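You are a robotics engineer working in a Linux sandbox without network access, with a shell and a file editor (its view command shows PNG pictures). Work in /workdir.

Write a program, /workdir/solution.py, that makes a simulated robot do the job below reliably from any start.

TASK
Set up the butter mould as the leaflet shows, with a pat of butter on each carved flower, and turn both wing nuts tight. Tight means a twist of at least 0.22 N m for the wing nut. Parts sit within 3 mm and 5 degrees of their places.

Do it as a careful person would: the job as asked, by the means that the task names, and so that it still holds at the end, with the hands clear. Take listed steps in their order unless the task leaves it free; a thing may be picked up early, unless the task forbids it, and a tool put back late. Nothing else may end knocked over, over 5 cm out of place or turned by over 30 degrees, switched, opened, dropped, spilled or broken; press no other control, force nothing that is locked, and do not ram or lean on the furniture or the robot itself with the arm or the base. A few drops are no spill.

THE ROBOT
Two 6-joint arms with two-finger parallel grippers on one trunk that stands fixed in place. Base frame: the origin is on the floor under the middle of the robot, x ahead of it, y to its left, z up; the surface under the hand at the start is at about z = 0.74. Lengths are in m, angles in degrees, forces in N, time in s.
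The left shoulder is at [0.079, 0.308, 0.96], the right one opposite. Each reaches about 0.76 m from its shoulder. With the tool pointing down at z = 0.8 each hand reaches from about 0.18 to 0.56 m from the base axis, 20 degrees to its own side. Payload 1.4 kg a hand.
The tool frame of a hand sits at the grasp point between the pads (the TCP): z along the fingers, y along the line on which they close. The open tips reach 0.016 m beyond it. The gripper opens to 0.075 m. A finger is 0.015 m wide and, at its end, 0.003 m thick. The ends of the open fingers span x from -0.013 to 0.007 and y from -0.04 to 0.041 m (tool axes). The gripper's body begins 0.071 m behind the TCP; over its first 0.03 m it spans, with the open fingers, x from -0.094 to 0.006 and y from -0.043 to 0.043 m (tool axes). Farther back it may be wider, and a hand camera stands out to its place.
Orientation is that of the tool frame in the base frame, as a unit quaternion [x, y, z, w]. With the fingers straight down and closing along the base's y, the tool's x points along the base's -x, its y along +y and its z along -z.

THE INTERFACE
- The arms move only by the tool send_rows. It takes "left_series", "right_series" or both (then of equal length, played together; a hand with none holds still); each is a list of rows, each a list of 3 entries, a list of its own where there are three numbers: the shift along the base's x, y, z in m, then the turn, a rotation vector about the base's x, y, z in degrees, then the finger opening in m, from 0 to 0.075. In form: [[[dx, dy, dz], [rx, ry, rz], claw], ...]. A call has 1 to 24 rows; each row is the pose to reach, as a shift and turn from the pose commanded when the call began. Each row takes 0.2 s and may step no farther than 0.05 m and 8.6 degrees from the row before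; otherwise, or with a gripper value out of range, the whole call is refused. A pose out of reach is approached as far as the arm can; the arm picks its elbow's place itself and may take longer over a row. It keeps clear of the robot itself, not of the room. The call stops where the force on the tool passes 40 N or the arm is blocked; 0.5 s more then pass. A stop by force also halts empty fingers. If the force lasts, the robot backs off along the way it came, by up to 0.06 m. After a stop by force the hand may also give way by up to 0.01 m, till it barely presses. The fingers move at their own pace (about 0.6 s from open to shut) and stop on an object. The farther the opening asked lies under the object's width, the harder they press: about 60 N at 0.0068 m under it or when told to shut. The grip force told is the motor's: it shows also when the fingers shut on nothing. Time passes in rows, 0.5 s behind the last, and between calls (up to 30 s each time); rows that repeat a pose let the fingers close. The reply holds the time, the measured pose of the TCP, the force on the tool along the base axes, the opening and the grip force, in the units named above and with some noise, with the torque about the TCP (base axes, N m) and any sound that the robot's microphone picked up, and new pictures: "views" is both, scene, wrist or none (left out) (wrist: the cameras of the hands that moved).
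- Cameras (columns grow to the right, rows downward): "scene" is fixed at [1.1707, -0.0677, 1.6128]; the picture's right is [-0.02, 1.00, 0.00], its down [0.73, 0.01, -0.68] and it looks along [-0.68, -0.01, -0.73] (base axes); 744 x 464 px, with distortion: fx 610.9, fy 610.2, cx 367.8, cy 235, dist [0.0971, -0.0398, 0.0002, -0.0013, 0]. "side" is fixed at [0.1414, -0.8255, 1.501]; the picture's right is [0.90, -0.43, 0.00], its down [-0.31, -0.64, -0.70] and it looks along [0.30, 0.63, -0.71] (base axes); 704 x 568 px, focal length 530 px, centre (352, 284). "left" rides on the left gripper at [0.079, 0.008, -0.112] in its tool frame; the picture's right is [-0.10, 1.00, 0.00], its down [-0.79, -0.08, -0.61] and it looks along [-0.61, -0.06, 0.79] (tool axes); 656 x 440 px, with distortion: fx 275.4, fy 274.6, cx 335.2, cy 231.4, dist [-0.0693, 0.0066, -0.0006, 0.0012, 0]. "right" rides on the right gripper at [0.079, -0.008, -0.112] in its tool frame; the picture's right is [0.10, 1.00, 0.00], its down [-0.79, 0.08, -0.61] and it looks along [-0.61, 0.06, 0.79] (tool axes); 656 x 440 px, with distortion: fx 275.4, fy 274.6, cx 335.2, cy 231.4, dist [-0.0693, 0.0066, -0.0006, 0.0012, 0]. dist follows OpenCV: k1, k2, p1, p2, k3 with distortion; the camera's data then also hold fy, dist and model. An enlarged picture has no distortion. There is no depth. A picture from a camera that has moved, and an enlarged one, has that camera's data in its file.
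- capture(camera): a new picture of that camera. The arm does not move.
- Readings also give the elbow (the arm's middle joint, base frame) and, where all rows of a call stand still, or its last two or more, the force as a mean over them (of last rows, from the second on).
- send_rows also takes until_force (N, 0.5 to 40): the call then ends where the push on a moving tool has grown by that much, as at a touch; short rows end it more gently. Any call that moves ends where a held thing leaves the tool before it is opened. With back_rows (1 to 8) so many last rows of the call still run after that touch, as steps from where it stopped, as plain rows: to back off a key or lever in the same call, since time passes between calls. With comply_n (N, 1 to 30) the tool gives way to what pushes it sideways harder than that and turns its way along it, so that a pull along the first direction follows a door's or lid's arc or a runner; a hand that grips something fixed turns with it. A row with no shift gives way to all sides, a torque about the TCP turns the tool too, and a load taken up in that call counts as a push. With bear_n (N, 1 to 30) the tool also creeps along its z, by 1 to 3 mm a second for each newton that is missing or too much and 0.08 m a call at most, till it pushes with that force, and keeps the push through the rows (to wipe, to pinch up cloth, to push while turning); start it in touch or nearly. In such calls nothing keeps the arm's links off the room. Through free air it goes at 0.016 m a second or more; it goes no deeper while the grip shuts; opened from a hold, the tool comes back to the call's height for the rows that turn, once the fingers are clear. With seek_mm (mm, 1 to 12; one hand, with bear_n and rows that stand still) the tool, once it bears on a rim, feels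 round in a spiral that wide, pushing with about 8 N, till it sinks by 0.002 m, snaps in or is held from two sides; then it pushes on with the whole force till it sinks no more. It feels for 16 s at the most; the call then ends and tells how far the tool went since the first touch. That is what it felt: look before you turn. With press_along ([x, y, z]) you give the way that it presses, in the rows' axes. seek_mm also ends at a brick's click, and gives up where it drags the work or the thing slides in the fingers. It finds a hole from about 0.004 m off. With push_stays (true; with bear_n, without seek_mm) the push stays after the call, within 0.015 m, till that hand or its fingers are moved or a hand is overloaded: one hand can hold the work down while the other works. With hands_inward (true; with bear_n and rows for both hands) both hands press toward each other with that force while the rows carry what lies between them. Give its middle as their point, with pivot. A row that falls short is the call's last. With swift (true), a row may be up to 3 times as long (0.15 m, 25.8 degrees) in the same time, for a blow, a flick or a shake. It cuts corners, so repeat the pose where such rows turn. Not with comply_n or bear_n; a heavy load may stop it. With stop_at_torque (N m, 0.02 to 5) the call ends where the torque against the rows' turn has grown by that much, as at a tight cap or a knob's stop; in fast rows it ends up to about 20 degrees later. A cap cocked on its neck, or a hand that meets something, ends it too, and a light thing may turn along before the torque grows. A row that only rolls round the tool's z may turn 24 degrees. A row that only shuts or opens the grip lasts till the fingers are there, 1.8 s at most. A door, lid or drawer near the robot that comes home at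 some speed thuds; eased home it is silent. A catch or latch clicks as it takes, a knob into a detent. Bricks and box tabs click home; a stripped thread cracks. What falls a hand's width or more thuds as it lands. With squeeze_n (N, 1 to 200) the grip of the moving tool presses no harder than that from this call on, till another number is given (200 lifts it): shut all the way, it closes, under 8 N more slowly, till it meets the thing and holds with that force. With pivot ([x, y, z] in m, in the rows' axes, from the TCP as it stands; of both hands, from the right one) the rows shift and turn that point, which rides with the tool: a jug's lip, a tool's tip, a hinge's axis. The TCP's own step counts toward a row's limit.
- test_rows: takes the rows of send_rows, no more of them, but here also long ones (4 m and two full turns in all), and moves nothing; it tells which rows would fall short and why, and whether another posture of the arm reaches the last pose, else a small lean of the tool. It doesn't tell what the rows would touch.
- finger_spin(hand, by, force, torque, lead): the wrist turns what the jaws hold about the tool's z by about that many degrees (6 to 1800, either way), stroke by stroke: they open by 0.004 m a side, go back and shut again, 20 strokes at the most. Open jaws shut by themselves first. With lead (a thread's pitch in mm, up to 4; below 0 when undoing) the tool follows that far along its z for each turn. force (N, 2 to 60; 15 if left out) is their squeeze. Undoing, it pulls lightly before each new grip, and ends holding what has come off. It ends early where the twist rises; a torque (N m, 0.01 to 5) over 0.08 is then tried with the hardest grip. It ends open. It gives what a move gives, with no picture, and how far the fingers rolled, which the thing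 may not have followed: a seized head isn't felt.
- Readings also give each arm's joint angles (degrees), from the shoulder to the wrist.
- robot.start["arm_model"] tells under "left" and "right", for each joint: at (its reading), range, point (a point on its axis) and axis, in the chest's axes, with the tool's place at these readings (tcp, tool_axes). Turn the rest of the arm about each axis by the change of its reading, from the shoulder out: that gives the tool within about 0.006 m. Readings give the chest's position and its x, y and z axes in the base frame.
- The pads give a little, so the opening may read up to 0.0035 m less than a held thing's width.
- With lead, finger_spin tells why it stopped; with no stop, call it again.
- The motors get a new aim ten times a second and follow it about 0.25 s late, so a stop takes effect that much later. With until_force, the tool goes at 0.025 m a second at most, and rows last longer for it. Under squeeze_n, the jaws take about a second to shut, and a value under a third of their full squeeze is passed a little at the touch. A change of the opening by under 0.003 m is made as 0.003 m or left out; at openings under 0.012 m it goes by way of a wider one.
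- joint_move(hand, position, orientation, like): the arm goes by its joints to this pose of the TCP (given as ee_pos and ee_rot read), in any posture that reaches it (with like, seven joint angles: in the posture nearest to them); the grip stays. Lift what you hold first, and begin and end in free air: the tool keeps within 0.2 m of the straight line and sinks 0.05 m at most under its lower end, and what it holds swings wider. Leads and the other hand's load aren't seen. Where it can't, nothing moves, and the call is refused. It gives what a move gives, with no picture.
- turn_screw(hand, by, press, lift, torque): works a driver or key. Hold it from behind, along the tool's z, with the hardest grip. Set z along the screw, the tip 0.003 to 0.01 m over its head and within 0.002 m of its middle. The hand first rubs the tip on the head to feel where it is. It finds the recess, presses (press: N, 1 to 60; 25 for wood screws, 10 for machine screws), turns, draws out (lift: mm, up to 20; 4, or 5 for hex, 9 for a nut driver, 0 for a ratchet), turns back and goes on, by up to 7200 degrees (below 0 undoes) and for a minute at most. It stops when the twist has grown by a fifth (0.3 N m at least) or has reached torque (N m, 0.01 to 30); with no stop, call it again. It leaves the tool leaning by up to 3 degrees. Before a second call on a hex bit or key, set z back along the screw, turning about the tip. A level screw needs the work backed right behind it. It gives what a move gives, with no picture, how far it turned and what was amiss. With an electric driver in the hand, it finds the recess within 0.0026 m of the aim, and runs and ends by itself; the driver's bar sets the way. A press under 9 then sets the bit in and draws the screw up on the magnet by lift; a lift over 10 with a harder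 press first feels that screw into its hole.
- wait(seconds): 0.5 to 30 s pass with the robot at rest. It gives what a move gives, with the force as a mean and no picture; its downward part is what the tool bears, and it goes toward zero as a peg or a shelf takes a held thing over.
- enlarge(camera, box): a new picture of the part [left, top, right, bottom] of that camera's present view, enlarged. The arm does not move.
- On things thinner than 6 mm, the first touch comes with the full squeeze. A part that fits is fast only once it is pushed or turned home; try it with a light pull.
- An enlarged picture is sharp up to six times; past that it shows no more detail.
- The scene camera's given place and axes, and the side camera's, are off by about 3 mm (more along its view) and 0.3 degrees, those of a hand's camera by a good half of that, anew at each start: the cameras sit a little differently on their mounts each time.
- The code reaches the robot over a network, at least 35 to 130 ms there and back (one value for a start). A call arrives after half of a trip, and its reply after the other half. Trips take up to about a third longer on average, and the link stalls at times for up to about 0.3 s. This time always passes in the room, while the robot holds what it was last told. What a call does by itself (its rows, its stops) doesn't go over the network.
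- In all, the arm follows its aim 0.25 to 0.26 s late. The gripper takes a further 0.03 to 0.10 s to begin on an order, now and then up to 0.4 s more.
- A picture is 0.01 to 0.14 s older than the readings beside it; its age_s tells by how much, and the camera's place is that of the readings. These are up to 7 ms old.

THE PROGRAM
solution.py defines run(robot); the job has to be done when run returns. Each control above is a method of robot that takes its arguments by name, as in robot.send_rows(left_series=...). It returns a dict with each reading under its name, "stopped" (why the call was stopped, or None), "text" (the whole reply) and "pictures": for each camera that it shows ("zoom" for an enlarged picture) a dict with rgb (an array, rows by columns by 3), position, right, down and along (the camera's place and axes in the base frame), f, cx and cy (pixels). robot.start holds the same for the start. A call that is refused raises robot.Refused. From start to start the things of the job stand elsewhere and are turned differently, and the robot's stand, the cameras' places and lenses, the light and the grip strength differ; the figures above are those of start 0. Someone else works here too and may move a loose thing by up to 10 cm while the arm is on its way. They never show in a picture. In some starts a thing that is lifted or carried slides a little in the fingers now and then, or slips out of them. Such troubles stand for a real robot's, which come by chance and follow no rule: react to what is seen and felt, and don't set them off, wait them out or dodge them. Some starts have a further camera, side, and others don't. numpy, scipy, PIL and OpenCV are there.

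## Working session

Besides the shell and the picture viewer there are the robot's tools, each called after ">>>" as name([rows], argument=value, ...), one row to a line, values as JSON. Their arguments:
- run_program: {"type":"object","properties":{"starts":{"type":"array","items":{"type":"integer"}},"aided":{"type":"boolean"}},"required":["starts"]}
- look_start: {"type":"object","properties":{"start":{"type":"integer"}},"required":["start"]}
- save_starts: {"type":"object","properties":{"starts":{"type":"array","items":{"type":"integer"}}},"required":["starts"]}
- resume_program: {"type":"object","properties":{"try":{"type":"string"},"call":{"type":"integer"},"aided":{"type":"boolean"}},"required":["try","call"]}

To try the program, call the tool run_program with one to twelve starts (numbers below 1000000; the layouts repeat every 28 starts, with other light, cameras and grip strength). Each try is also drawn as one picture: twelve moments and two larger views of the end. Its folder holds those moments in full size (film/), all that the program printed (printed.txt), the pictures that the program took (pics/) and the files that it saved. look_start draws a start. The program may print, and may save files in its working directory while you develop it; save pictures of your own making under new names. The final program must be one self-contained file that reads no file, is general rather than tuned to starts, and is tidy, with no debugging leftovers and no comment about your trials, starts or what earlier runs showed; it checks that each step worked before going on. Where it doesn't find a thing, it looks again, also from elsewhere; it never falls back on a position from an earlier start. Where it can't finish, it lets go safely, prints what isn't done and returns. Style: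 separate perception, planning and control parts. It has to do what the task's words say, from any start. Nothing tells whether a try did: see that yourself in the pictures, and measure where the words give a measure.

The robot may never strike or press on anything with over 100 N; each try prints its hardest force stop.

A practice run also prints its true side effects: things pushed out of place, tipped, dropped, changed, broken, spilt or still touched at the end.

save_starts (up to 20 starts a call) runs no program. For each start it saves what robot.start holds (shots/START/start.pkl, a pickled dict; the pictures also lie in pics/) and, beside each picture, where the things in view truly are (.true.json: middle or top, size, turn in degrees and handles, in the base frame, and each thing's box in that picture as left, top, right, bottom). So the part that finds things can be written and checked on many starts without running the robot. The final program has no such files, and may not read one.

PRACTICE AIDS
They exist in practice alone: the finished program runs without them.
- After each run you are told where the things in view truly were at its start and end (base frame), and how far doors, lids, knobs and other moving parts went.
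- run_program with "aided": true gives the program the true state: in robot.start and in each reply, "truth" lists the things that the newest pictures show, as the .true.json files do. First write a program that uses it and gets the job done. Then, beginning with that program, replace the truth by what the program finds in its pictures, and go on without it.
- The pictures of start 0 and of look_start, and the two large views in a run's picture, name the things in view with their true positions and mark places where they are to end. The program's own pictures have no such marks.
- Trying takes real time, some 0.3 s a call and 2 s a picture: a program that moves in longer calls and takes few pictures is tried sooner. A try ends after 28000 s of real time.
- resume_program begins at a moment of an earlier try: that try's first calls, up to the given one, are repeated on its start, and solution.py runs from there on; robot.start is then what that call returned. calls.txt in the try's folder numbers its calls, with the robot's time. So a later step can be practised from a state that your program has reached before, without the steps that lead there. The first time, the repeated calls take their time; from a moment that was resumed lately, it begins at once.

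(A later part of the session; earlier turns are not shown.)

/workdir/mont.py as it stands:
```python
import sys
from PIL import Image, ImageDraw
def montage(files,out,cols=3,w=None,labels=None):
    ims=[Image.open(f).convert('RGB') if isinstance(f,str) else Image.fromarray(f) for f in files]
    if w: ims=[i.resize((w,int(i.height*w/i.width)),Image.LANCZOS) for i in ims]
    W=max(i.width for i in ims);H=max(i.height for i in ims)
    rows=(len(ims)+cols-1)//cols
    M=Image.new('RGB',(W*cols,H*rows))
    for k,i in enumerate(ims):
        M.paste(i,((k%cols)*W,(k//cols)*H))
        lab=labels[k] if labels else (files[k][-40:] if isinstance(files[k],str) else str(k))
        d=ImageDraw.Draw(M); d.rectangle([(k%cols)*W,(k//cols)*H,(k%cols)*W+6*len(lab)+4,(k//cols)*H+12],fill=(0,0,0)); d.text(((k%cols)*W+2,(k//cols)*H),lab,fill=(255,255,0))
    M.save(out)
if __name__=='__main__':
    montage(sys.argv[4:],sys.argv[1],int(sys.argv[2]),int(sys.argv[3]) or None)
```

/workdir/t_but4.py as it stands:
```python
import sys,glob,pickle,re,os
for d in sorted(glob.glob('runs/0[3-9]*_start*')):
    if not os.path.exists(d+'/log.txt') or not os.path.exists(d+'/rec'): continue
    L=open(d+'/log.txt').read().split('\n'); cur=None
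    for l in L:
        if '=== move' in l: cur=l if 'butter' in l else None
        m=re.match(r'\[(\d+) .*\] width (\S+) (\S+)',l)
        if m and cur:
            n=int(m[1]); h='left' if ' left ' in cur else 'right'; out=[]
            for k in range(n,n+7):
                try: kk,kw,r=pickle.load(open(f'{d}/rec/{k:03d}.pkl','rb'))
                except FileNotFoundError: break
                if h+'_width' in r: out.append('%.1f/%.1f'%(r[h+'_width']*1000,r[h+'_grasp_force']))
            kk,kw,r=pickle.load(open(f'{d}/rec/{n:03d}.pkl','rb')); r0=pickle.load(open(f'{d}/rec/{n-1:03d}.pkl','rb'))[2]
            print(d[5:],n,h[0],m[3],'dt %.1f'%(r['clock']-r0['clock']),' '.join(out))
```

```bash
cd /workdir; cat src/control.py src/job.py
```

```text
from planning import *

# ---------------------------------------------------------------- control

ROW_SHIFT, ROW_TURN, MAX_ROWS = 0.045, 8.4 * DEG, 24
CREEPS_BELOW = 36 * DEG  # With a straighter elbow the hand takes seconds to get to where it is read.


class Trouble(Exception):
    """A step did not go as planned; the job makes things safe, looks again and plans anew."""


class FellShort(Trouble):
    """The arm could not take a pose, and its call ended there."""


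class Lag:
    """How far each joint comes to rest from its aim: friction against the last motion, and sag. Learnt on the way."""

    def __init__(self):
        self.state = np.column_stack([np.array([0.13, 0.3, 0.25, 0.12, 0.2, 0.15]), np.zeros(6)]) * DEG
        self.cov = np.tile(np.diag([0.12 * DEG, 0.2 * DEG]) ** 2, (6, 1, 1))

    def lead(self, motion):
        return self.state[:, 0] * np.tanh(motion / (0.04 * DEG)) + self.state[:, 1]

    def learn(self, motion, travel, lag):
        self.cov[:, 0, 0] += (0.01 * DEG) ** 2
        self.cov[:, 1, 1] += (0.02 * DEG) ** 2 + (0.004 * travel) ** 2
        for j in np.flatnonzero(np.abs(motion) > 0.08 * DEG):
            row = np.array([np.sign(motion[j]), 1])
            gain = self.cov[j] @ row / (row @ self.cov[j] @ row + (0.06 * DEG) ** 2)
            self.state[j] += gain * np.clip(lag[j] - row @ self.state[j], -0.4 * DEG, 0.4 * DEG)
            self.cov[j] -= np.outer(gain, row @ self.cov[j])


def falls_short(reply):
    return "out of reach" in reply["text"]


def check(reply):
    if reply["stopped"]:
        raise Trouble(reply["stopped"])
    if falls_short(reply):
        raise FellShort("a pose is out of reach")


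class Arm:
    """Moves one hand by true poses and looks through its camera."""

    def __init__(self, link, world, name):
        self.link, self.world, self.name = link, world, name
        self.hand = world.hands[name]
        self.kin, self.lag = self.hand.kin, Lag()
        self.aim = self.hand.reading.copy()
        self.opening = min(self.hand.width, OPEN)
        self.picture = self.view = None
        self.adrift = self.gentle = False

    def rows(self, aims):
        return [[d.tolist(), (a / DEG).tolist(), self.opening] for d, a in (pose_gap(self.aim, p) for p in aims)]

    def update(self, reply, aim):
        ended = bool(reply["stopped"]) or falls_short(reply)
        self.aim = self.hand.reading.copy() if ended else aim
        self.adrift |= ended
        self.picture = reply["pictures"].get(self.name)

    def send(self, aims, opening=None, look=False, **options):
        """Plays these commanded poses. Returns whether the torque that was asked for stopped it."""
        if self.gentle and self.opening > 0:
            options.setdefault("squeeze_n", 200)
        self.gentle = options["squeeze_n"] < 8 if "squeeze_n" in options else self.gentle
        self.opening = self.opening if opening is None else float(np.clip(opening, 0, OPEN))
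        alarms = 0
        while aims:
            part, aims = aims[:MAX_ROWS], aims[MAX_ROWS:]
            views = {"views": "wrist"} if look and not aims else {}
            reply = self.link.send_rows(**{self.name + "_series": self.rows(part)}, **views, **options)
            self.world.take_reading(reply)
            self.update(reply, part[-1])
            stop = reply["stopped"] or ""
            if "torque grew" in stop:
                return True
            if self.hand.has_lost_load():
                raise Trouble("the part has left the fingers")
            if "left the tool" in stop and self.gentle and self.hand.squeeze > 1.5 and alarms < 4:  # It still holds.
                reached = min(range(len(part)), key=lambda i: norm(pose_gap(self.aim, part[i])[0]))
                aims, alarms = [between(self.aim, part[reached], 0.5)] + part[reached:] + aims, alarms + 1
            else:
                check(reply)
        return False

    def aims(self, tools, pace=1.0):
        """Commanded poses that take the tool through these true poses, straight in joint space, ahead by the lag."""
        aims, aimed, was = [self.aim], self.kin.solve(self.aim)[0], self.hand.joints_for(self.hand.tool)
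        for tool, before in zip(tools, [None, *tools]):
            if tool is before:
                aims.append(aims[-1])
                continue
            q = self.hand.joints_for(tool)
            goal, count = q + self.lag.lead(q - was), 1
            while True:
                leg = [aims[-1]] + [self.kin.frames(aimed + (goal - aimed) * i / count)[2] for i in range(1, count + 1)]
                gaps = [pose_gap(a, b) for a, b in zip(leg, leg[1:])]
                over = max(max(norm(d) / ROW_SHIFT, norm(a) / ROW_TURN) for d, a in gaps) / pace
                if over <= 1 or count > 200:
                    break
                count = max(count + 1, int(count * over))
            aims, aimed, was = aims + leg[1:], goal, q
        return aims[1:]

    def go(self, tools, opening=None, pace=1.0, free=True, **options):
        """Moves through these true poses; `free` says that nothing is touched on the way."""
        before = self.hand.joints_for(self.hand.tool)
        last = self.hand.joints_for(tools[-2]) if len(tools) > 1 else before
        aims = self.aims(tools, pace)
        settling = 14 if self.kin.solve(aims[-1])[0][2] < CREEPS_BELOW else 1
        stopped = self.send(aims + aims[-1:] * settling, opening, **options)
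        if free and not stopped:
            now = self.hand.joints_for(self.hand.tool)
            motion = self.hand.joints_for(tools[-1]) - last if len(tools) > 1 else now - before
            likely = self.kin.frames(now + self.lag.lead(motion))[2]
            if self.adrift or (settling == 1 and norm(pose_gap(likely, self.aim)[0]) > 0.012):
                self.aim, self.adrift = likely, False
            elif settling == 1:
                self.lag.learn(motion, np.abs(now - before).max(), self.kin.solve(self.aim)[0] - now)
        return stopped

    def straight(self, tool, step=0.015, start=None):
        """True poses on the straight way to this one, from where the tool is or from `start`."""
        start = self.hand.tool if start is None else start
        d, a = pose_gap(start, tool)
        count = max(1, math.ceil(max(norm(d) / step, norm(a) / (ROW_TURN * 0.9))))
        return [between(start, tool, i / count) for i in range(1, count + 1)]

    def grip(self, opening, rows=1, **options):
        return self.send([self.aim] * rows, opening, **options)

    def rest(self):
        self.send([self.aim] * 2, look=True)

    def look(self):
        """Fits the model to the picture from where the hand now is."""
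        self.view = View(self.picture or self.link.capture(camera=self.name)["pictures"][self.name])
        self.picture = None
        self.world.observe(self.view, self.hand)


def go_together(paths, opening=None, **options):
    """Takes the arms through their true poses, row by row."""
    for arm in paths:
        arm.opening = arm.opening if opening is None else opening
    aims = {arm: arm.aims(tools) for arm, tools in paths.items()}
    count = max(map(len, aims.values()))
    aims = {arm: [rows[len(rows) * i // count] for i in range(count)] + rows[-1:] for arm, rows in aims.items()}
    for first in range(0, count + 1, MAX_ROWS):
        parts = {arm: rows[first:first + MAX_ROWS] for arm, rows in aims.items()}
        reply = next(iter(aims)).link.send_rows(**{arm.name + "_series": arm.rows(p) for arm, p in parts.items()}, **options)
        next(iter(aims)).world.take_reading(reply)
        for arm, part in parts.items():
            arm.update(reply, part[-1])
        check(reply)
from skills import *

# ---------------------------------------------------------------- the job

MOST_STEPS, MOST_TROUBLES = 110, 30


class Job:
    """Follows the leaflet, planning each piece of work afresh from what the model holds."""

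    def __init__(self, worker):
        self.worker, self.world, self.planner = worker, worker.world, worker.planner
        self.steps, self.move, self.nuts = leaflet_steps(), None, []
        self.site, self.base_moves, self.prepared, self.stuck, self.corridors = None, 0, set(), set(), {}

    @property
    def base(self):
        return self.worker.base

    def seats_for(self, kind):
        return [seat for step in self.steps for seat in step if seat.kind == kind and not seat.thing]

    def route(self, thing, seats, where, **options):
        """The way of a part to one of these seats, with the base at `where`. A nut best goes to the stud on its own
        side, in the hand of that side."""
        goals, extra = [(seat, local) for seat in seats for local in seat.poses()], 0
        if thing.kind == "wing nut":
            sides = np.sign([(where @ local)[1, 3] - where[1, 3] for _, local in goals])
            self.nuts = self.nuts or sorted(self.world.of_kind("wing nut"), key=lambda t: t.pose[1, 3])
            astray = (sides > 0) != self.nuts.index(thing)
            extra = [4 * (sides * hand.kin.foot[1] < 0) + 15 * astray * (len(seats) > 1) for hand in self.planner.hands]
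        move = self.planner.route(thing, [where @ raised(local, seat.drop) for seat, local in goals], extra, **options)
        if move and move.goal is not None:
            move.goal = goals[move.goal]
        return move

    def route_in_turn(self, thing, where, aside=False):
        """The way of a part to its seat, with all built in by then that the leaflet has before it."""
        order = [step[0].kind for step in self.steps]
        left = [t for t in self.world.things if t is not thing and t is not self.base
                and (t.kind not in order or order.index(t.kind) >= order.index(thing.kind))]
        later = Relief(self.planner.floor, left + [Body(self.base.shape if thing.kind == order[0] else MOULD, where)])
        return self.route(thing, self.seats_for(thing.kind), where, aside=aside, later=later)

    def keep_clear(self, where):
        self.planner.reserved = [footprint(self.base.shape, where, 0.03)] + [
            corridor for thing, corridor in self.corridors.items() if not thing.base]

    def unblock(self, thing, seats):
        """The move that takes another part out of the way of the hand that is to fetch this one, or None."""
        others = sorted((t for t in self.planner.loose() if t is not thing), key=lambda t: norm(t.centre - thing.centre))
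        for other in others[:4]:
            move = self.route(thing, seats, self.base.pose, without=other)
            if move:
                self.corridors[thing] = apply(stance(thing) @ move.tool, CLOUD.hull * 1.2)
                self.keep_clear(self.base.pose)
                return self.route_in_turn(other, self.base.pose, aside=True)
        return None

    def rake_for(self, thing):
        """The move with the bar that serves to draw a far part nearer, or None."""
        bar = self.world.of_kind("press bar")[0]
        if thing in self.planner.loose() and thing is not bar and not bar.base and thing.shoves < 3:
            for place, pull in self.planner.rakes(thing, bar)[:12]:
                move = self.planner.route(bar, [place, place @ pose(rot_z(math.pi))], as_rake=True)
                if move and move.cost < 12:
                    move.rakes = None if move.goal is None else (thing, pull)
                    return move
        return None

    def nudge(self, thing):
        """Pushes a part to where it is easier to grasp. Returns whether there was a way to."""
        plan = thing.shoves < 5 and self.planner.nudge(thing)
        if plan:
            thing.shoves += 1
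            self.worker.nudge(thing, *plan)
        return bool(plan)

    def carry(self, move):
        if move.spare() < (STRAIN if move.thing.tried_grasps else 0.03):
            move = self.rake_for(move.thing) or move
        self.move = move
        self.worker.note("move", move)
        self.worker.pick(self.worker.call_on(move.hand), move)
        self.worker.deliver(move)

    def prepare(self):
        """Clears the site, brings the base there, and moves the parts that could not be fetched once the mould stands.
        Returns whether there was something to do."""
        if self.site is None:
            self.site = self.planner.site(self.base, self.stuck)
        sited = norm(pose_gap(self.base.pose, self.site)[0]) < 0.02 and abs(
            wrap(yaw_of(self.base.pose) - yaw_of(self.site), math.pi)) < 10 * DEG or self.base_moves >= 3
        where = self.base.pose if sited else self.site
        self.keep_clear(where)
        in_way = self.planner.fallen_on(self.base) + ([] if sited else self.planner.lying_on(self.base, where))
        for thing in in_way + [t for t in self.planner.loose() if t not in self.prepared]:
            move = self.route_in_turn(thing, where, aside=thing in in_way)
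            if not move and min(norm((thing.centre - hand.kin.foot)[:2]) for hand in self.planner.hands) > 0.55:
                move = self.rake_for(thing)
            if move and move.goal and move.thing is thing:
                self.prepared.add(thing)
            elif move:
                self.carry(move)
                return True
            elif thing in in_way and not sited and thing not in self.stuck:
                self.stuck.add(thing)
                self.site = None
                return True
        if not sited:
            self.base_moves, self.prepared = self.base_moves + 1, set()
            self.worker.move_base(self.site)
        return not sited

    def build(self, step):
        """Brings a part of this step nearer to its seat, or screws it down."""
        started = [seat for seat in step if seat.thing and not seat.done]
        if started:
            return self.worker.screw_down(started[0])
        seat = next(seat for seat in step if not seat.done)
        seats = self.seats_for(seat.kind) if seat.kind == "wing nut" else [seat]
        self.keep_clear(self.base.pose)
        parts = [t for t in self.world.of_kind(seat.kind) if not t.base]
        if seat.kind != "wing nut" and any(self.worker.settle_in(t, seat) for t in parts):
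            return None
        moves = [self.route(t, seats, self.base.pose) if t in parts else self.route_in_turn(t, self.base.pose, aside=True)
                 for t in self.planner.fallen_on(self.base)]
        if not any(moves):
            moves = [self.route(t, seats, self.base.pose) for t in parts]
        if not any(moves):
            moves = [self.unblock(t, seats) or self.rake_for(t) for t in parts]
        if any(moves):
            self.carry(min(filter(None, moves), key=lambda move: move.cost))
        elif not any(self.nudge(t) for t in parts):
            raise Stuck("there is no way to fetch a " + seat.kind)

    def advance(self):
        """Does the next piece of work. Returns False when there is none left."""
        step = next((step for step in self.steps if not all(seat.done for seat in step)), None)
        lost = [t for t in self.world.things if t.lost or t.strikes > 2]
        if step is None:
            return False
        if self.base is None:
            self.worker.survey()
        elif self.move and self.move.thing.holder and not self.base.lost:
            if self.move.tries > 1 and not self.move.droop:
                self.move = self.planner.aside(self.move.hand)
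            self.worker.deliver(self.move)
        elif lost:
            lost[0].lost = True
            self.worker.find_again(lost[0])
        elif any(seat.thing for seat in self.steps[0]) or not self.prepare():
            self.build(step)
        return True

    def recover(self):
        """Takes note of what has left the fingers, and gets the hands clear."""
        for hand, arm in self.worker.arms.items():
            if hand.has_lost_load():
                thing = hand.load
                self.world.put(thing, at_rest(thing.kind, thing.pose), spread(30, 30))
                thing.lost = True
        for arm in self.worker.arms.values():
            self.worker.withdraw(arm)

    def work(self):
        troubles, shaken = 0, False
        for _ in range(MOST_STEPS):
            try:
                if shaken:
                    self.recover()
                shaken = False
                if not self.advance():
                    return
            except Stuck:
                raise
            except Exception as trouble:
                print("Trouble:", trouble)
                troubles, shaken = troubles + 1, True
                if troubles > MOST_TROUBLES:
                    break
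        raise Stuck("too many tries have failed")

    def finish(self):
        """Puts down what a hand still holds, takes the hands away, and tells what is left."""
        for _ in range(3):
            try:
                self.recover()
                if self.move and self.move.thing.holder:
                    self.worker.deliver(self.move if self.move.droop else self.planner.aside(self.move.hand))
                self.worker.park()
                break
            except Exception as trouble:
                print("Trouble:", trouble)
        left = [seat.kind for step in self.steps for seat in step if not seat.done]
        print("Not done: " + ", ".join(left) if left else "The mould is set up and both wing nuts are tight.")


def run(robot):
    world = World(robot.start)
    job = Job(Worker(robot, world, Planner(world)))
    try:
        job.work()
    except Stuck as reason:
        print("Giving up:", reason)
    job.finish()
```

```bash
cd /workdir; python t_but4.py | grep ^075 | head -20; grep -n -E "pull|align|Trouble|glance" runs/075_start69/log.txt | tail -50; cat src/harness.py
```

```text
075_start59 174 r 44.0 dt 2.1 42.6/2.8 42.6/3.0 42.6/2.5 42.6/2.8 42.6/3.4 42.6/2.6
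075_start59 191 r 44.0 dt 2.3 42.9/2.3 42.9/2.0 42.9/2.4 42.9/1.6 42.9/2.3 42.9/2.4
075_start68 173 r 44.0 dt 2.2 42.3/3.1 42.3/3.1 42.3/3.0 42.3/2.7 42.3/3.2 42.3/3.3
075_start68 196 r 64.0 dt 1.6 61.9/2.6 61.9/3.0 61.9/2.7 61.9/2.7 61.9/2.9 61.9/2.9
075_start69 226 r 44.0 dt 2.4 42.7/3.5 42.5/3.4 42.5/3.9 42.7/3.3 42.5/3.5 42.5/3.8
075_start69 243 r 44.0 dt 2.2 42.2/2.9 42.2/4.1 42.2/3.6 42.2/4.2 42.2/3.3 42.2/3.6
075_start89 171 r 44.0 dt 0.9 43.9/1.9 43.9/1.0 43.9/1.5 43.9/1.0 43.9/1.6 43.9/0.8
075_start89 189 r 44.0 dt 2.5 42.7/3.1 42.7/2.8 42.7/2.7 42.7/2.8 42.7/3.2 42.7/3.0
129:[202 482s] align [-0.4 0.1 52.2] [0.0 0.5 0.1]
143:[214 509s] align [-0.6 -0.6 58.0] [0.0 0.0 -0.2]
144:[215 509s] glance side cross 0.98/316 base 0.99/193 | bad: []
145:[216 510s] align [-0.2 0.3 54.6] [0.2 0.0 -0.1]
156:[229 542s] align [-0.6 0.2 47.9] [0.1 0.3 -0.4]
157:[230 542s] glance scene butte 0.70/164 base 0.90/513 | bad: []
158:[231 544s] align [-0.6 0.5 40.4] [0.1 0.2 0.3]
159:[233 547s] glance scene butte 0.45/73 base 0.90/582 | bad: ['butte']
160:[233 547s] glance again 0.61 0.57 butte 0.52/68 base 0.93/184 | bad: ['butte']
162:[235 550s] glance scene butte 0.57/62 base 0.89/574 | bad: ['butte']
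163:[235 550s] glance again 0.65 0.81 butte 0.91/61 base 0.90/198 | bad: []
165:[238 555s] glance side butte 0.98/39 base 0.96/660 | bad: []
174:[246 574s] align [-1.5 2.3 43.2] [0.3 0.3 -0.3]
175:[247 574s] glance scene butte 0.78/160 base 0.92/378 | bad: []
176:[248 576s] align [-0.0 0.5 43.1] [0.1 -0.0 0.0]
177:[250 578s] glance scene butte 0.47/74 base 0.92/424 | bad: ['butte']
178:[250 578s] glance again 0.63 0.67 butte 0.59/70 base 0.95/129 | bad: ['butte']
180:[252 581s] glance scene butte 0.53/59 base 0.91/431 | bad: ['butte']
181:[252 581s] glance again 0.66 0.58 butte 0.48/58 base 0.93/131 | bad: ['butte']
192:[263 607s] align [-0.1 0.3 19.2] [-0.1 0.5 -0.1]
193:[264 607s] glance side press 0.97/177 base 0.96/553 | bad: []
194:[265 609s] align [-0.6 0.2 14.1] [-0.0 0.3 -0.2]
204:[276 632s] align [1.1 1.0 19.6] [0.1 0.0 -0.1]
205:[278 634s] align [0.3 -0.0 13.5] [0.2 0.0 -0.2]
216:[293 665s] align [-1.0 -2.0 30.2] [0.1 -0.3 0.3]
219:[296 668s] align [0.4 -0.2 27.3] [-0.0 0.3 0.2]
232:[312 702s] align [1.4 -0.9 9.0] [-0.1 -0.2 -0.0]
233:[316 706s] align [1.3 -0.3 5.1] [-0.1 -0.1 0.2]
234:[320 716s] pull 0.71 [-2.3  2.3 -6.9]
267:[403 966s] align [0.3 -0.2 11.4] [-0.3 0.7 0.2]
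268:[404 966s] glance side wing  0.70/60 base 0.94/448 | bad: []
270:[405 968s] align [0.2 0.2 6.7] [-0.3 0.4 -0.2]
271:[409 978s] pull 10.96 [ 0.1 -0.3 -0.2]
273:[412 986s] align [-0.1 -0.2 9.4] [-0.1 0.3 0.1]
274:[413 986s] glance side wing  0.73/53 base 0.95/453 | bad: []
276:[414 988s] align [-0.2 -0.2 5.4] [-0.1 0.4 0.1]
277:[418 998s] pull 8.68 [ 1.  -0.1 -0.3]
279:[421 1006s] align [-1.7 0.1 11.0] [-0.1 0.5 -0.3]
280:[422 1006s] glance side wing  0.69/52 base 0.96/436 | bad: []
282:[423 1008s] align [0.2 0.5 4.5] [-0.0 0.2 0.1]
283:[427 1018s] pull 9.11 [-0.1 -0.8 -1.8]
285:[430 1026s] align [0.9 -0.2 9.2] [-0.2 -0.0 0.2]
286:[431 1026s] glance side wing  0.71/52 base 0.95/452 | bad: []
290:[434 1030s] align [0.9 0.3 4.8] [0.2 0.3 0.3]
291:[438 1040s] pull 9.3 [-1.  -0.2 -1.1]
294:Trouble: the wing nut does not take the thread
297:[442 1050s] align [0.3 -0.2 8.5] [0.2 -0.0 0.0]
298:[443 1050s] glance side wing  0.70/54 base 0.96/460 | bad: []
300:[444 1052s] align [0.4 -0.5 7.7] [0.0 0.0 0.0]
301:[448 1063s] pull 0.51 [-1.6 -0.4 -5.6]
import os
os.environ.setdefault("OPENBLAS_NUM_THREADS","1")
import pickle, time, os, json, sys
from job import *
import world as W
np.set_printoptions(precision=1,suppress=True,linewidth=170)
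SH={{'base':'mould base','slate':'butter slate'}.get(k,k):v for k,v in SHAPES.items()}
def truth_pose(t):
    n=t['name']; c=np.array(t['centre'],float); R=rot_z(t['yaw']*DEG)
    if n=='wing nut' and t['tilt']>45:
        R=R@rot_x(math.pi/2); return pose(R,c-R[:,2]*.0115)
    c[2]=t['foot_top_z'][0]; return pose(R,c)
class Link:
    def __init__(s,robot,n=0): s.robot=robot; s.n=n; s.start=robot.start; s.clock=0; s.Refused=robot.Refused; s.truth={}
    def __getattr__(s,k):
        if k.startswith('__') or k=='robot': raise AttributeError(k)
        f=getattr(s.robot,k)
        def call(**kw):
            s.n+=1; r=f(**kw); s.clock=r.get('clock') or s.clock
            if r.get('truth'): s.truth=r['truth']
            if REC: os.makedirs('rec',exist_ok=True); pickle.dump((k,kw,r),open('rec/%03d.pkl'%s.n,'wb'))
            if r['stopped']: print('  [%d] STOP'%s.n,r['stopped'])
            for line in r['text'].split('\n'):
                if not line.startswith(('stops so far','clock','left_','right_','chest','taken','left joints','right joints','truth')) and k!='enlarge': print('  [%d] >'%s.n,line[:300])
            return r
        return call
    def __getstate__(s): return {k:v for k,v in s.__dict__.items() if k not in('robot','Refused','start')}
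def draw(view,bodies,hands=(),scale=2,crop=None,scene=None,spacing=3):
    im=cv2.resize(view.rgb,None,fx=scale,fy=scale,interpolation=cv2.INTER_CUBIC)
    for b in bodies:
        e=visible_edges(view,b,scene or bodies,hands,spacing)
        for p,r in zip(e['pixel'],e['rim']):
            cv2.circle(im,tuple(np.round(((p+.5)*scale-.5)*16).astype(int).tolist()),9,(255,0,255) if r else (0,255,0),-1,cv2.LINE_AA,4)
    if crop: im=im[int(crop[1]*scale):int(crop[3]*scale),int(crop[0]*scale):int(crop[2]*scale)]
    return im
def zoom_box(view,pts,pad=8):
    px=view.project(pts)[0]; lo=np.maximum(px.min(0)-pad,0); hi=np.minimum(px.max(0)+pad,[view.width,view.height])
    return [int(lo[0]),int(lo[1]),int(hi[0]),int(hi[1])] if (hi-lo).min()>8 else None
def add_truth(w,things,cov=spread((1,1,.2),(.2,.2,1))):
    for t in things:
        if t['name'] in SH and t['name']!='leaflet': w.add(Thing(SH[t['name']],truth_pose(t)),cov)
    if not w.of_kind('board stand'):
        c=sorted(w.of_kind('cross board'),key=lambda t:t.pose[1,3])[-1]
        w.add(Thing(SH['board stand'],c.pose@pose(rot_z(-math.pi/2),[0,0,-.008])),cov)
    if not w.of_kind('slate'):
        a,b=w.of_kind('butter pat'); w.add(Thing(SH['butter slate'],pose(a.pose[:3,:3]@rot_z(math.pi/2),(a.pose[:3,3]+b.pose[:3,3])/2-UP*.008)),spread((3,3,.2),(.2,.2,2)))
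    fl=Floor(); u=np.zeros(Floor.SIZE,np.uint8)
    lo=min(apply(t.pose,t.shape.corners)[:,0].min() for t in w.things); hi=max(apply(t.pose,t.shape.corners)[:,1].max() for t in w.things)
    Floor.paint(u,[(x,y) for x in(lo-.02,.7) for y in(-.55,hi)],1); fl.usable=u>0
    return fl

def f1(v,k=1): return '['+' '.join('%.1f'%x for x in np.asarray(v)/k)+']'
def lean_of(T): return math.degrees(math.asin(np.clip(-T[2,0],-1,1)))
class DevWorker(Worker):
    def note(s,what,*a):
        n='[%d %.0fs]'%(s.link.n,s.link.clock)
        if what=='look':
            arm,things=a; bad=[t for t in s.world.things if t.seen[1]>10 and t.seen[0]<.6]
            if bad or VERB or any(t.seen[0]<.8 for t in things): print(n,'look',arm.name[0],' '.join('%s %.2f/%d'%(t.kind[:5],*t.seen) for t in things),'| bad:',[t.kind[:5] for t in s.world.things if t.seen[1]>10 and t.seen[0]<.6])
            im=draw(arm.view,[t for t in s.world.things if t.seen[1]],[b for h in s.world.hands.values() for b in h.bodies()],scene=s.world.things)
            os.makedirs('ov',exist_ok=True); cv2.imwrite('ov/%03d.jpg'%s.link.n,im[...,::-1],[1,85])
        elif what=='glance':
            view,things,cam=a
            if VERB or cam!='scene' or any(t.seen[0]<.8 for t in things): print(n,'glance',cam,' '.join('%s %.2f/%d'%(t.kind[:5],*t.seen) for t in things),'| bad:',[t.kind[:5] for t in s.world.things if t.seen[1]>10 and t.seen[0]<.6])
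            im=draw(view,[t for t in s.world.things if t.seen[1]],s.world.covers(None),scene=s.world.things,spacing=5)
            os.makedirs('ov',exist_ok=True); cv2.imwrite('ov/%03d.jpg'%s.link.n,im[...,::-1],[1,85])
        elif what=='spot':
            view,t,x=a; print(n,'spot',t.kind,'was',f1(t.pose[:3,3],MM),x and ('q %.2f share %.2f'%(x.quality,x.share),f1(x.pose[:3,3],MM),round(yaw_of(x.pose)/DEG),round(math.acos(x.pose[2,2])/DEG)),[(u['centre'],u['yaw'],u['tilt']) for u in s.link.truth if u['name'] in SH and SH[u['name']].name==t.kind])
            os.makedirs('ov',exist_ok=True); cv2.imwrite('ov/%03d.jpg'%s.link.n,draw(view,[Body(x.looks.shape,x.pose)] if x else [])[...,::-1],[1,85])
        elif what=='grasp': d,r=pose_gap(a[1],a[0].hand.tool); print(n,'grasp miss',f1(d,MM),f1(r,DEG))
        elif what in('align','down','placed'):
            m=inv(a[1])@a[0].pose; print(n,what,f1(m[:3,3],MM),f1(log_rot(m[:3,:3]),DEG),*(('entry %.0f cmd %.0f F'%(a[2]/MM,a[3]/MM),f1(a[4]),'off',f1(a[5]/[MM,MM,DEG]),s.brief(a[0])) if what=='down' else ()))
            if what=='placed': s.show_truth(a[0])
        elif what=='move': m=a[0]; print(n,'=== move',m.thing.kind,m.hand.name,'cost %.1f lean %.0f w %.0f'%(m.cost,lean_of(m.place@m.tool),m.width/MM),f1(m.thing.pose[:3,3],MM),'->',f1(m.place[:3,3],MM),bool(m.goal),'rough'*int(m.rough))
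        elif what=='stroke':
            t=min((t for t in s.link.truth if t['name']=='wing nut'),key=lambda t:norm(t['centre']-a[0].centre),default=None)
            print(n,'stroke h%.1f w%.1f'%(a[2],a[3]),a[4],a[5],'yaw %.0f %.2f'%(yaw_of(a[0].pose)/DEG,a[0].seen[0]),t and (t['yaw'],round(t['foot_top_z'][0]/MM-740)))
        elif what=='base': print(n,'base',f1(a[0][:3,3],MM),'%.1f'%(yaw_of(a[0])/DEG),'site',f1(a[1][:3,3],MM),'%.1f'%(yaw_of(a[1])/DEG),a[2])
        else: print(n,what,*[round(x,2) if isinstance(x,float) else x for x in a])
    def brief(s,thing):
        tr=[t for t in s.link.truth if t['name'] in SH and SH[t['name']].name==thing.kind]
        if not tr: return ''
        t=min(tr,key=lambda t:norm(np.array(t['centre'])-thing.centre)); return 'T z%.0f t%s'%(t['foot_top_z'][0]/MM-740,t['tilt'])
    def show_truth(s,thing):
        tr=[t for t in s.link.truth if t['name'] in SH and SH[t['name']].name==thing.kind]
        if tr:
            t=min(tr,key=lambda t:norm(np.array(t['centre'])-thing.centre)); print('    truth',t['centre'],t['yaw'],t['tilt'],t['foot_top_z'],'est',f1(thing.centre,MM),'%.1f'%(yaw_of(thing.pose)/DEG))
def save(job):
    for a in job.worker.arms.values(): a.view=None
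    if job.worker.base: job.worker.finder.pictures=[]; job.worker.finder.sightings=[]; job.worker.finder.found={}
    os.makedirs('ck',exist_ok=True); pickle.dump(job,open('ck/%03d.pkl'%job.worker.link.n,'wb')); print('CK',job.worker.link.n,'%.0fs real %.0fs cpu'%(time.time()-T0,time.process_time()))
def load(path,robot=None):
    job=pickle.load(open(path,'rb')); l=job.worker.link
    if robot: l.robot=robot; l.start=robot.start; l.Refused=robot.Refused
    for t in job.world.things:
        t.shape=SHAPES[t.kind]
        for k,v in dict(tried_grasps=[],shoves=0,handled=False).items(): t.__dict__.setdefault(k,v)
    for h in job.world.hands.values(): h.__dict__.setdefault('squeeze',4); h.__dict__.setdefault('links',[make_box('link',38,42,l/MM+70,0).done() for l in (0.1,h.kin.upper,h.kin.fore,h.kin.neck)])
    for a in job.worker.arms.values(): a.__dict__.setdefault('gentle',False)
    job.planner.floor.__dict__.setdefault('to_edge',np.zeros(Floor.SIZE))
    job.__dict__.setdefault('nuts',[]); job.__dict__.setdefault('stuck',set())
    if job.move: job.move.__dict__.setdefault('droop',0); job.move.__dict__.setdefault('rakes',None)
    return job
T0=time.time()
VERB=False
REC=True

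class DevJob(Job):
    def advance(s):
        try: return super().advance()
        except Trouble as e: print('[%d] TROUBLE'%s.worker.link.n,e); raise
        except Stuck: raise
        except Exception: import traceback; print('CRASH',traceback.format_exc()); raise
        finally: save(s)
def drive(job):
    """Runs the job with the log in log.txt, and prints a short summary."""
    import contextlib, traceback
    with open('log.txt','w',buffering=1) as f, contextlib.redirect_stdout(f):
        try: job.work()
        except Stuck as e: print('STUCK',e)
        except Exception: print('CRASH',traceback.format_exc())
        job.finish()
    L=open('log.txt').read().split('\n')
    print('calls',job.worker.link.n,'troubles',sum('TROUBLE' in l for l in L),[l for l in L if l.startswith(('STUCK','CRASH'))],L[-2][:150])
def dev_run(robot):
    link=Link(robot); w=World(robot.start); pickle.dump(robot.start,open('start.pkl','wb'))
    drive(DevJob(DevWorker(link,w,Planner(w))))
def resume(robot,path,steps=None):
    """Goes on from a checkpoint; the robot may have moved since."""
    job=load(path,robot); job.world.take_reading(robot.start) if 'left_ee_pos' in robot.start else None
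    for a in job.worker.arms.values():
        if norm(pose_gap(a.aim,a.hand.reading)[0])>.012: a.aim=a.hand.reading.copy(); a.adrift=True
    if any(h.has_lost_load() for h in job.world.hands.values()): job.recover()
    if steps: import job as J; J.MOST_STEPS=steps; job.finish=lambda:None; job.__class__=ShortJob
    drive(job)
class ShortJob(DevJob):
    def __getstate__(s): return {k:v for k,v in s.__dict__.items() if k!='finish'}
```

```bash
cd /workdir; ls runs/075_start69/ov | sed -n '/^40/,/^45/p' | tr '\n' ' '; sed -n 258,305p runs/075_start69/log.txt | cut -c1-220; python mont.py v/m.png 2 700 runs/075_start69/ov/{404,431,443,434}.jpg
```

```text
400.jpg 402.jpg 403.jpg 404.jpg 405.jpg 411.jpg 412.jpg 413.jpg 414.jpg 420.jpg 421.jpg 422.jpg 423.jpg 429.jpg 430.jpg 431.jpg 432.jpg 433.jpg 434.jpg 441.jpg 442.jpg 443.jpg 444.jpg 451.jpg [391 942s] twist 0.49
CK 394 1289s real 129s cpu
[394 946s] === move wing nut right cost 1.2 lean 0 w 18 [424.2 -538.3 739.6] -> [462.1 -103.4 858.1] True 
[397 954s] look r wing  0.95/81 | bad: ['long ']
[398 956s] grasp miss [-0.0 -0.4 0.2] [0.1 -0.0 0.1]
[399 957s] width 17.0 18.0
[400 959s] inward [15.  0.  0.]
[402 965s] look r wing  0.84/67 base 0.92/170 | bad: ['press']
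[403 966s] look r wing  0.87/61 base 0.91/164 | bad: ['press', 'press', 'press']
[403 966s] align [0.3 -0.2 11.4] [-0.3 0.7 0.2]
[404 966s] glance side wing  0.70/60 base 0.94/448 | bad: []
[405 968s] look r wing  0.90/60 base 0.93/165 | bad: ['press']
[405 968s] align [0.2 0.2 6.7] [-0.3 0.4 -0.2]
[409 978s] pull 10.96 [ 0.1 -0.3 -0.2]
[412 986s] look r wing  0.85/65 base 0.93/165 | bad: ['press', 'press']
[412 986s] align [-0.1 -0.2 9.4] [-0.1 0.3 0.1]
[413 986s] glance side wing  0.73/53 base 0.95/453 | bad: []
[414 988s] look r wing  0.87/70 base 0.92/166 | bad: ['press', 'press']
[414 988s] align [-0.2 -0.2 5.4] [-0.1 0.4 0.1]
[418 998s] pull 8.68 [ 1.  -0.1 -0.3]
[421 1006s] look r wing  0.86/70 base 0.91/164 | bad: ['press', 'press']
[421 1006s] align [-1.7 0.1 11.0] [-0.1 0.5 -0.3]
[422 1006s] glance side wing  0.69/52 base 0.96/436 | bad: []
[423 1008s] look r wing  0.89/71 base 0.92/169 | bad: ['press']
[423 1008s] align [0.2 0.5 4.5] [-0.0 0.2 0.1]
[427 1018s] pull 9.11 [-0.1 -0.8 -1.8]
[430 1026s] look r wing  0.87/67 base 0.93/169 | bad: ['press', 'press']
[430 1026s] align [0.9 -0.2 9.2] [-0.2 -0.0 0.2]
[431 1026s] glance side wing  0.71/52 base 0.95/452 | bad: []
[432 1028s] look r wing  0.84/66 base 0.92/167 | bad: ['press', 'press']
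[433 1029s] look r wing  0.85/68 base 0.92/170 | bad: ['press', 'press']
[434 1030s] look r wing  0.87/65 base 0.93/168 | bad: ['press', 'press']
[434 1030s] align [0.9 0.3 4.8] [0.2 0.3 0.3]
[438 1040s] pull 9.3 [-1.  -0.2 -1.1]
[438] TROUBLE the wing nut does not take the thread
CK 438 1472s real 137s cpu
Trouble: the wing nut does not take the thread
[441 1049s] look r wing  0.86/66 base 0.92/167 | bad: ['press']
[442 1050s] look r wing  0.90/67 base 0.92/166 | bad: ['press', 'press']
[442 1050s] align [0.3 -0.2 8.5] [0.2 -0.0 0.0]
[443 1050s] glance side wing  0.70/54 base 0.96/460 | bad: []
[444 1052s] look r wing  0.89/68 base 0.93/168 | bad: ['press', 'press']
[444 1052s] align [0.4 -0.5 7.7] [0.0 0.0 0.0]
[448 1063s] pull 0.51 [-1.6 -0.4 -5.6]
CK 450 1525s real 138s cpu
[453 1081s] stroke h117.8 w16.8 False 0.08 yaw -59 0.88 (120.0, 117)
[457 1099s] stroke h117.2 w16.8 False 0.05 yaw 121 0.90 (-55.0, 117)
[461 1115s] stroke h116.6 w16.8 False 0.01 yaw -55 0.90 (126.0, 116)
```

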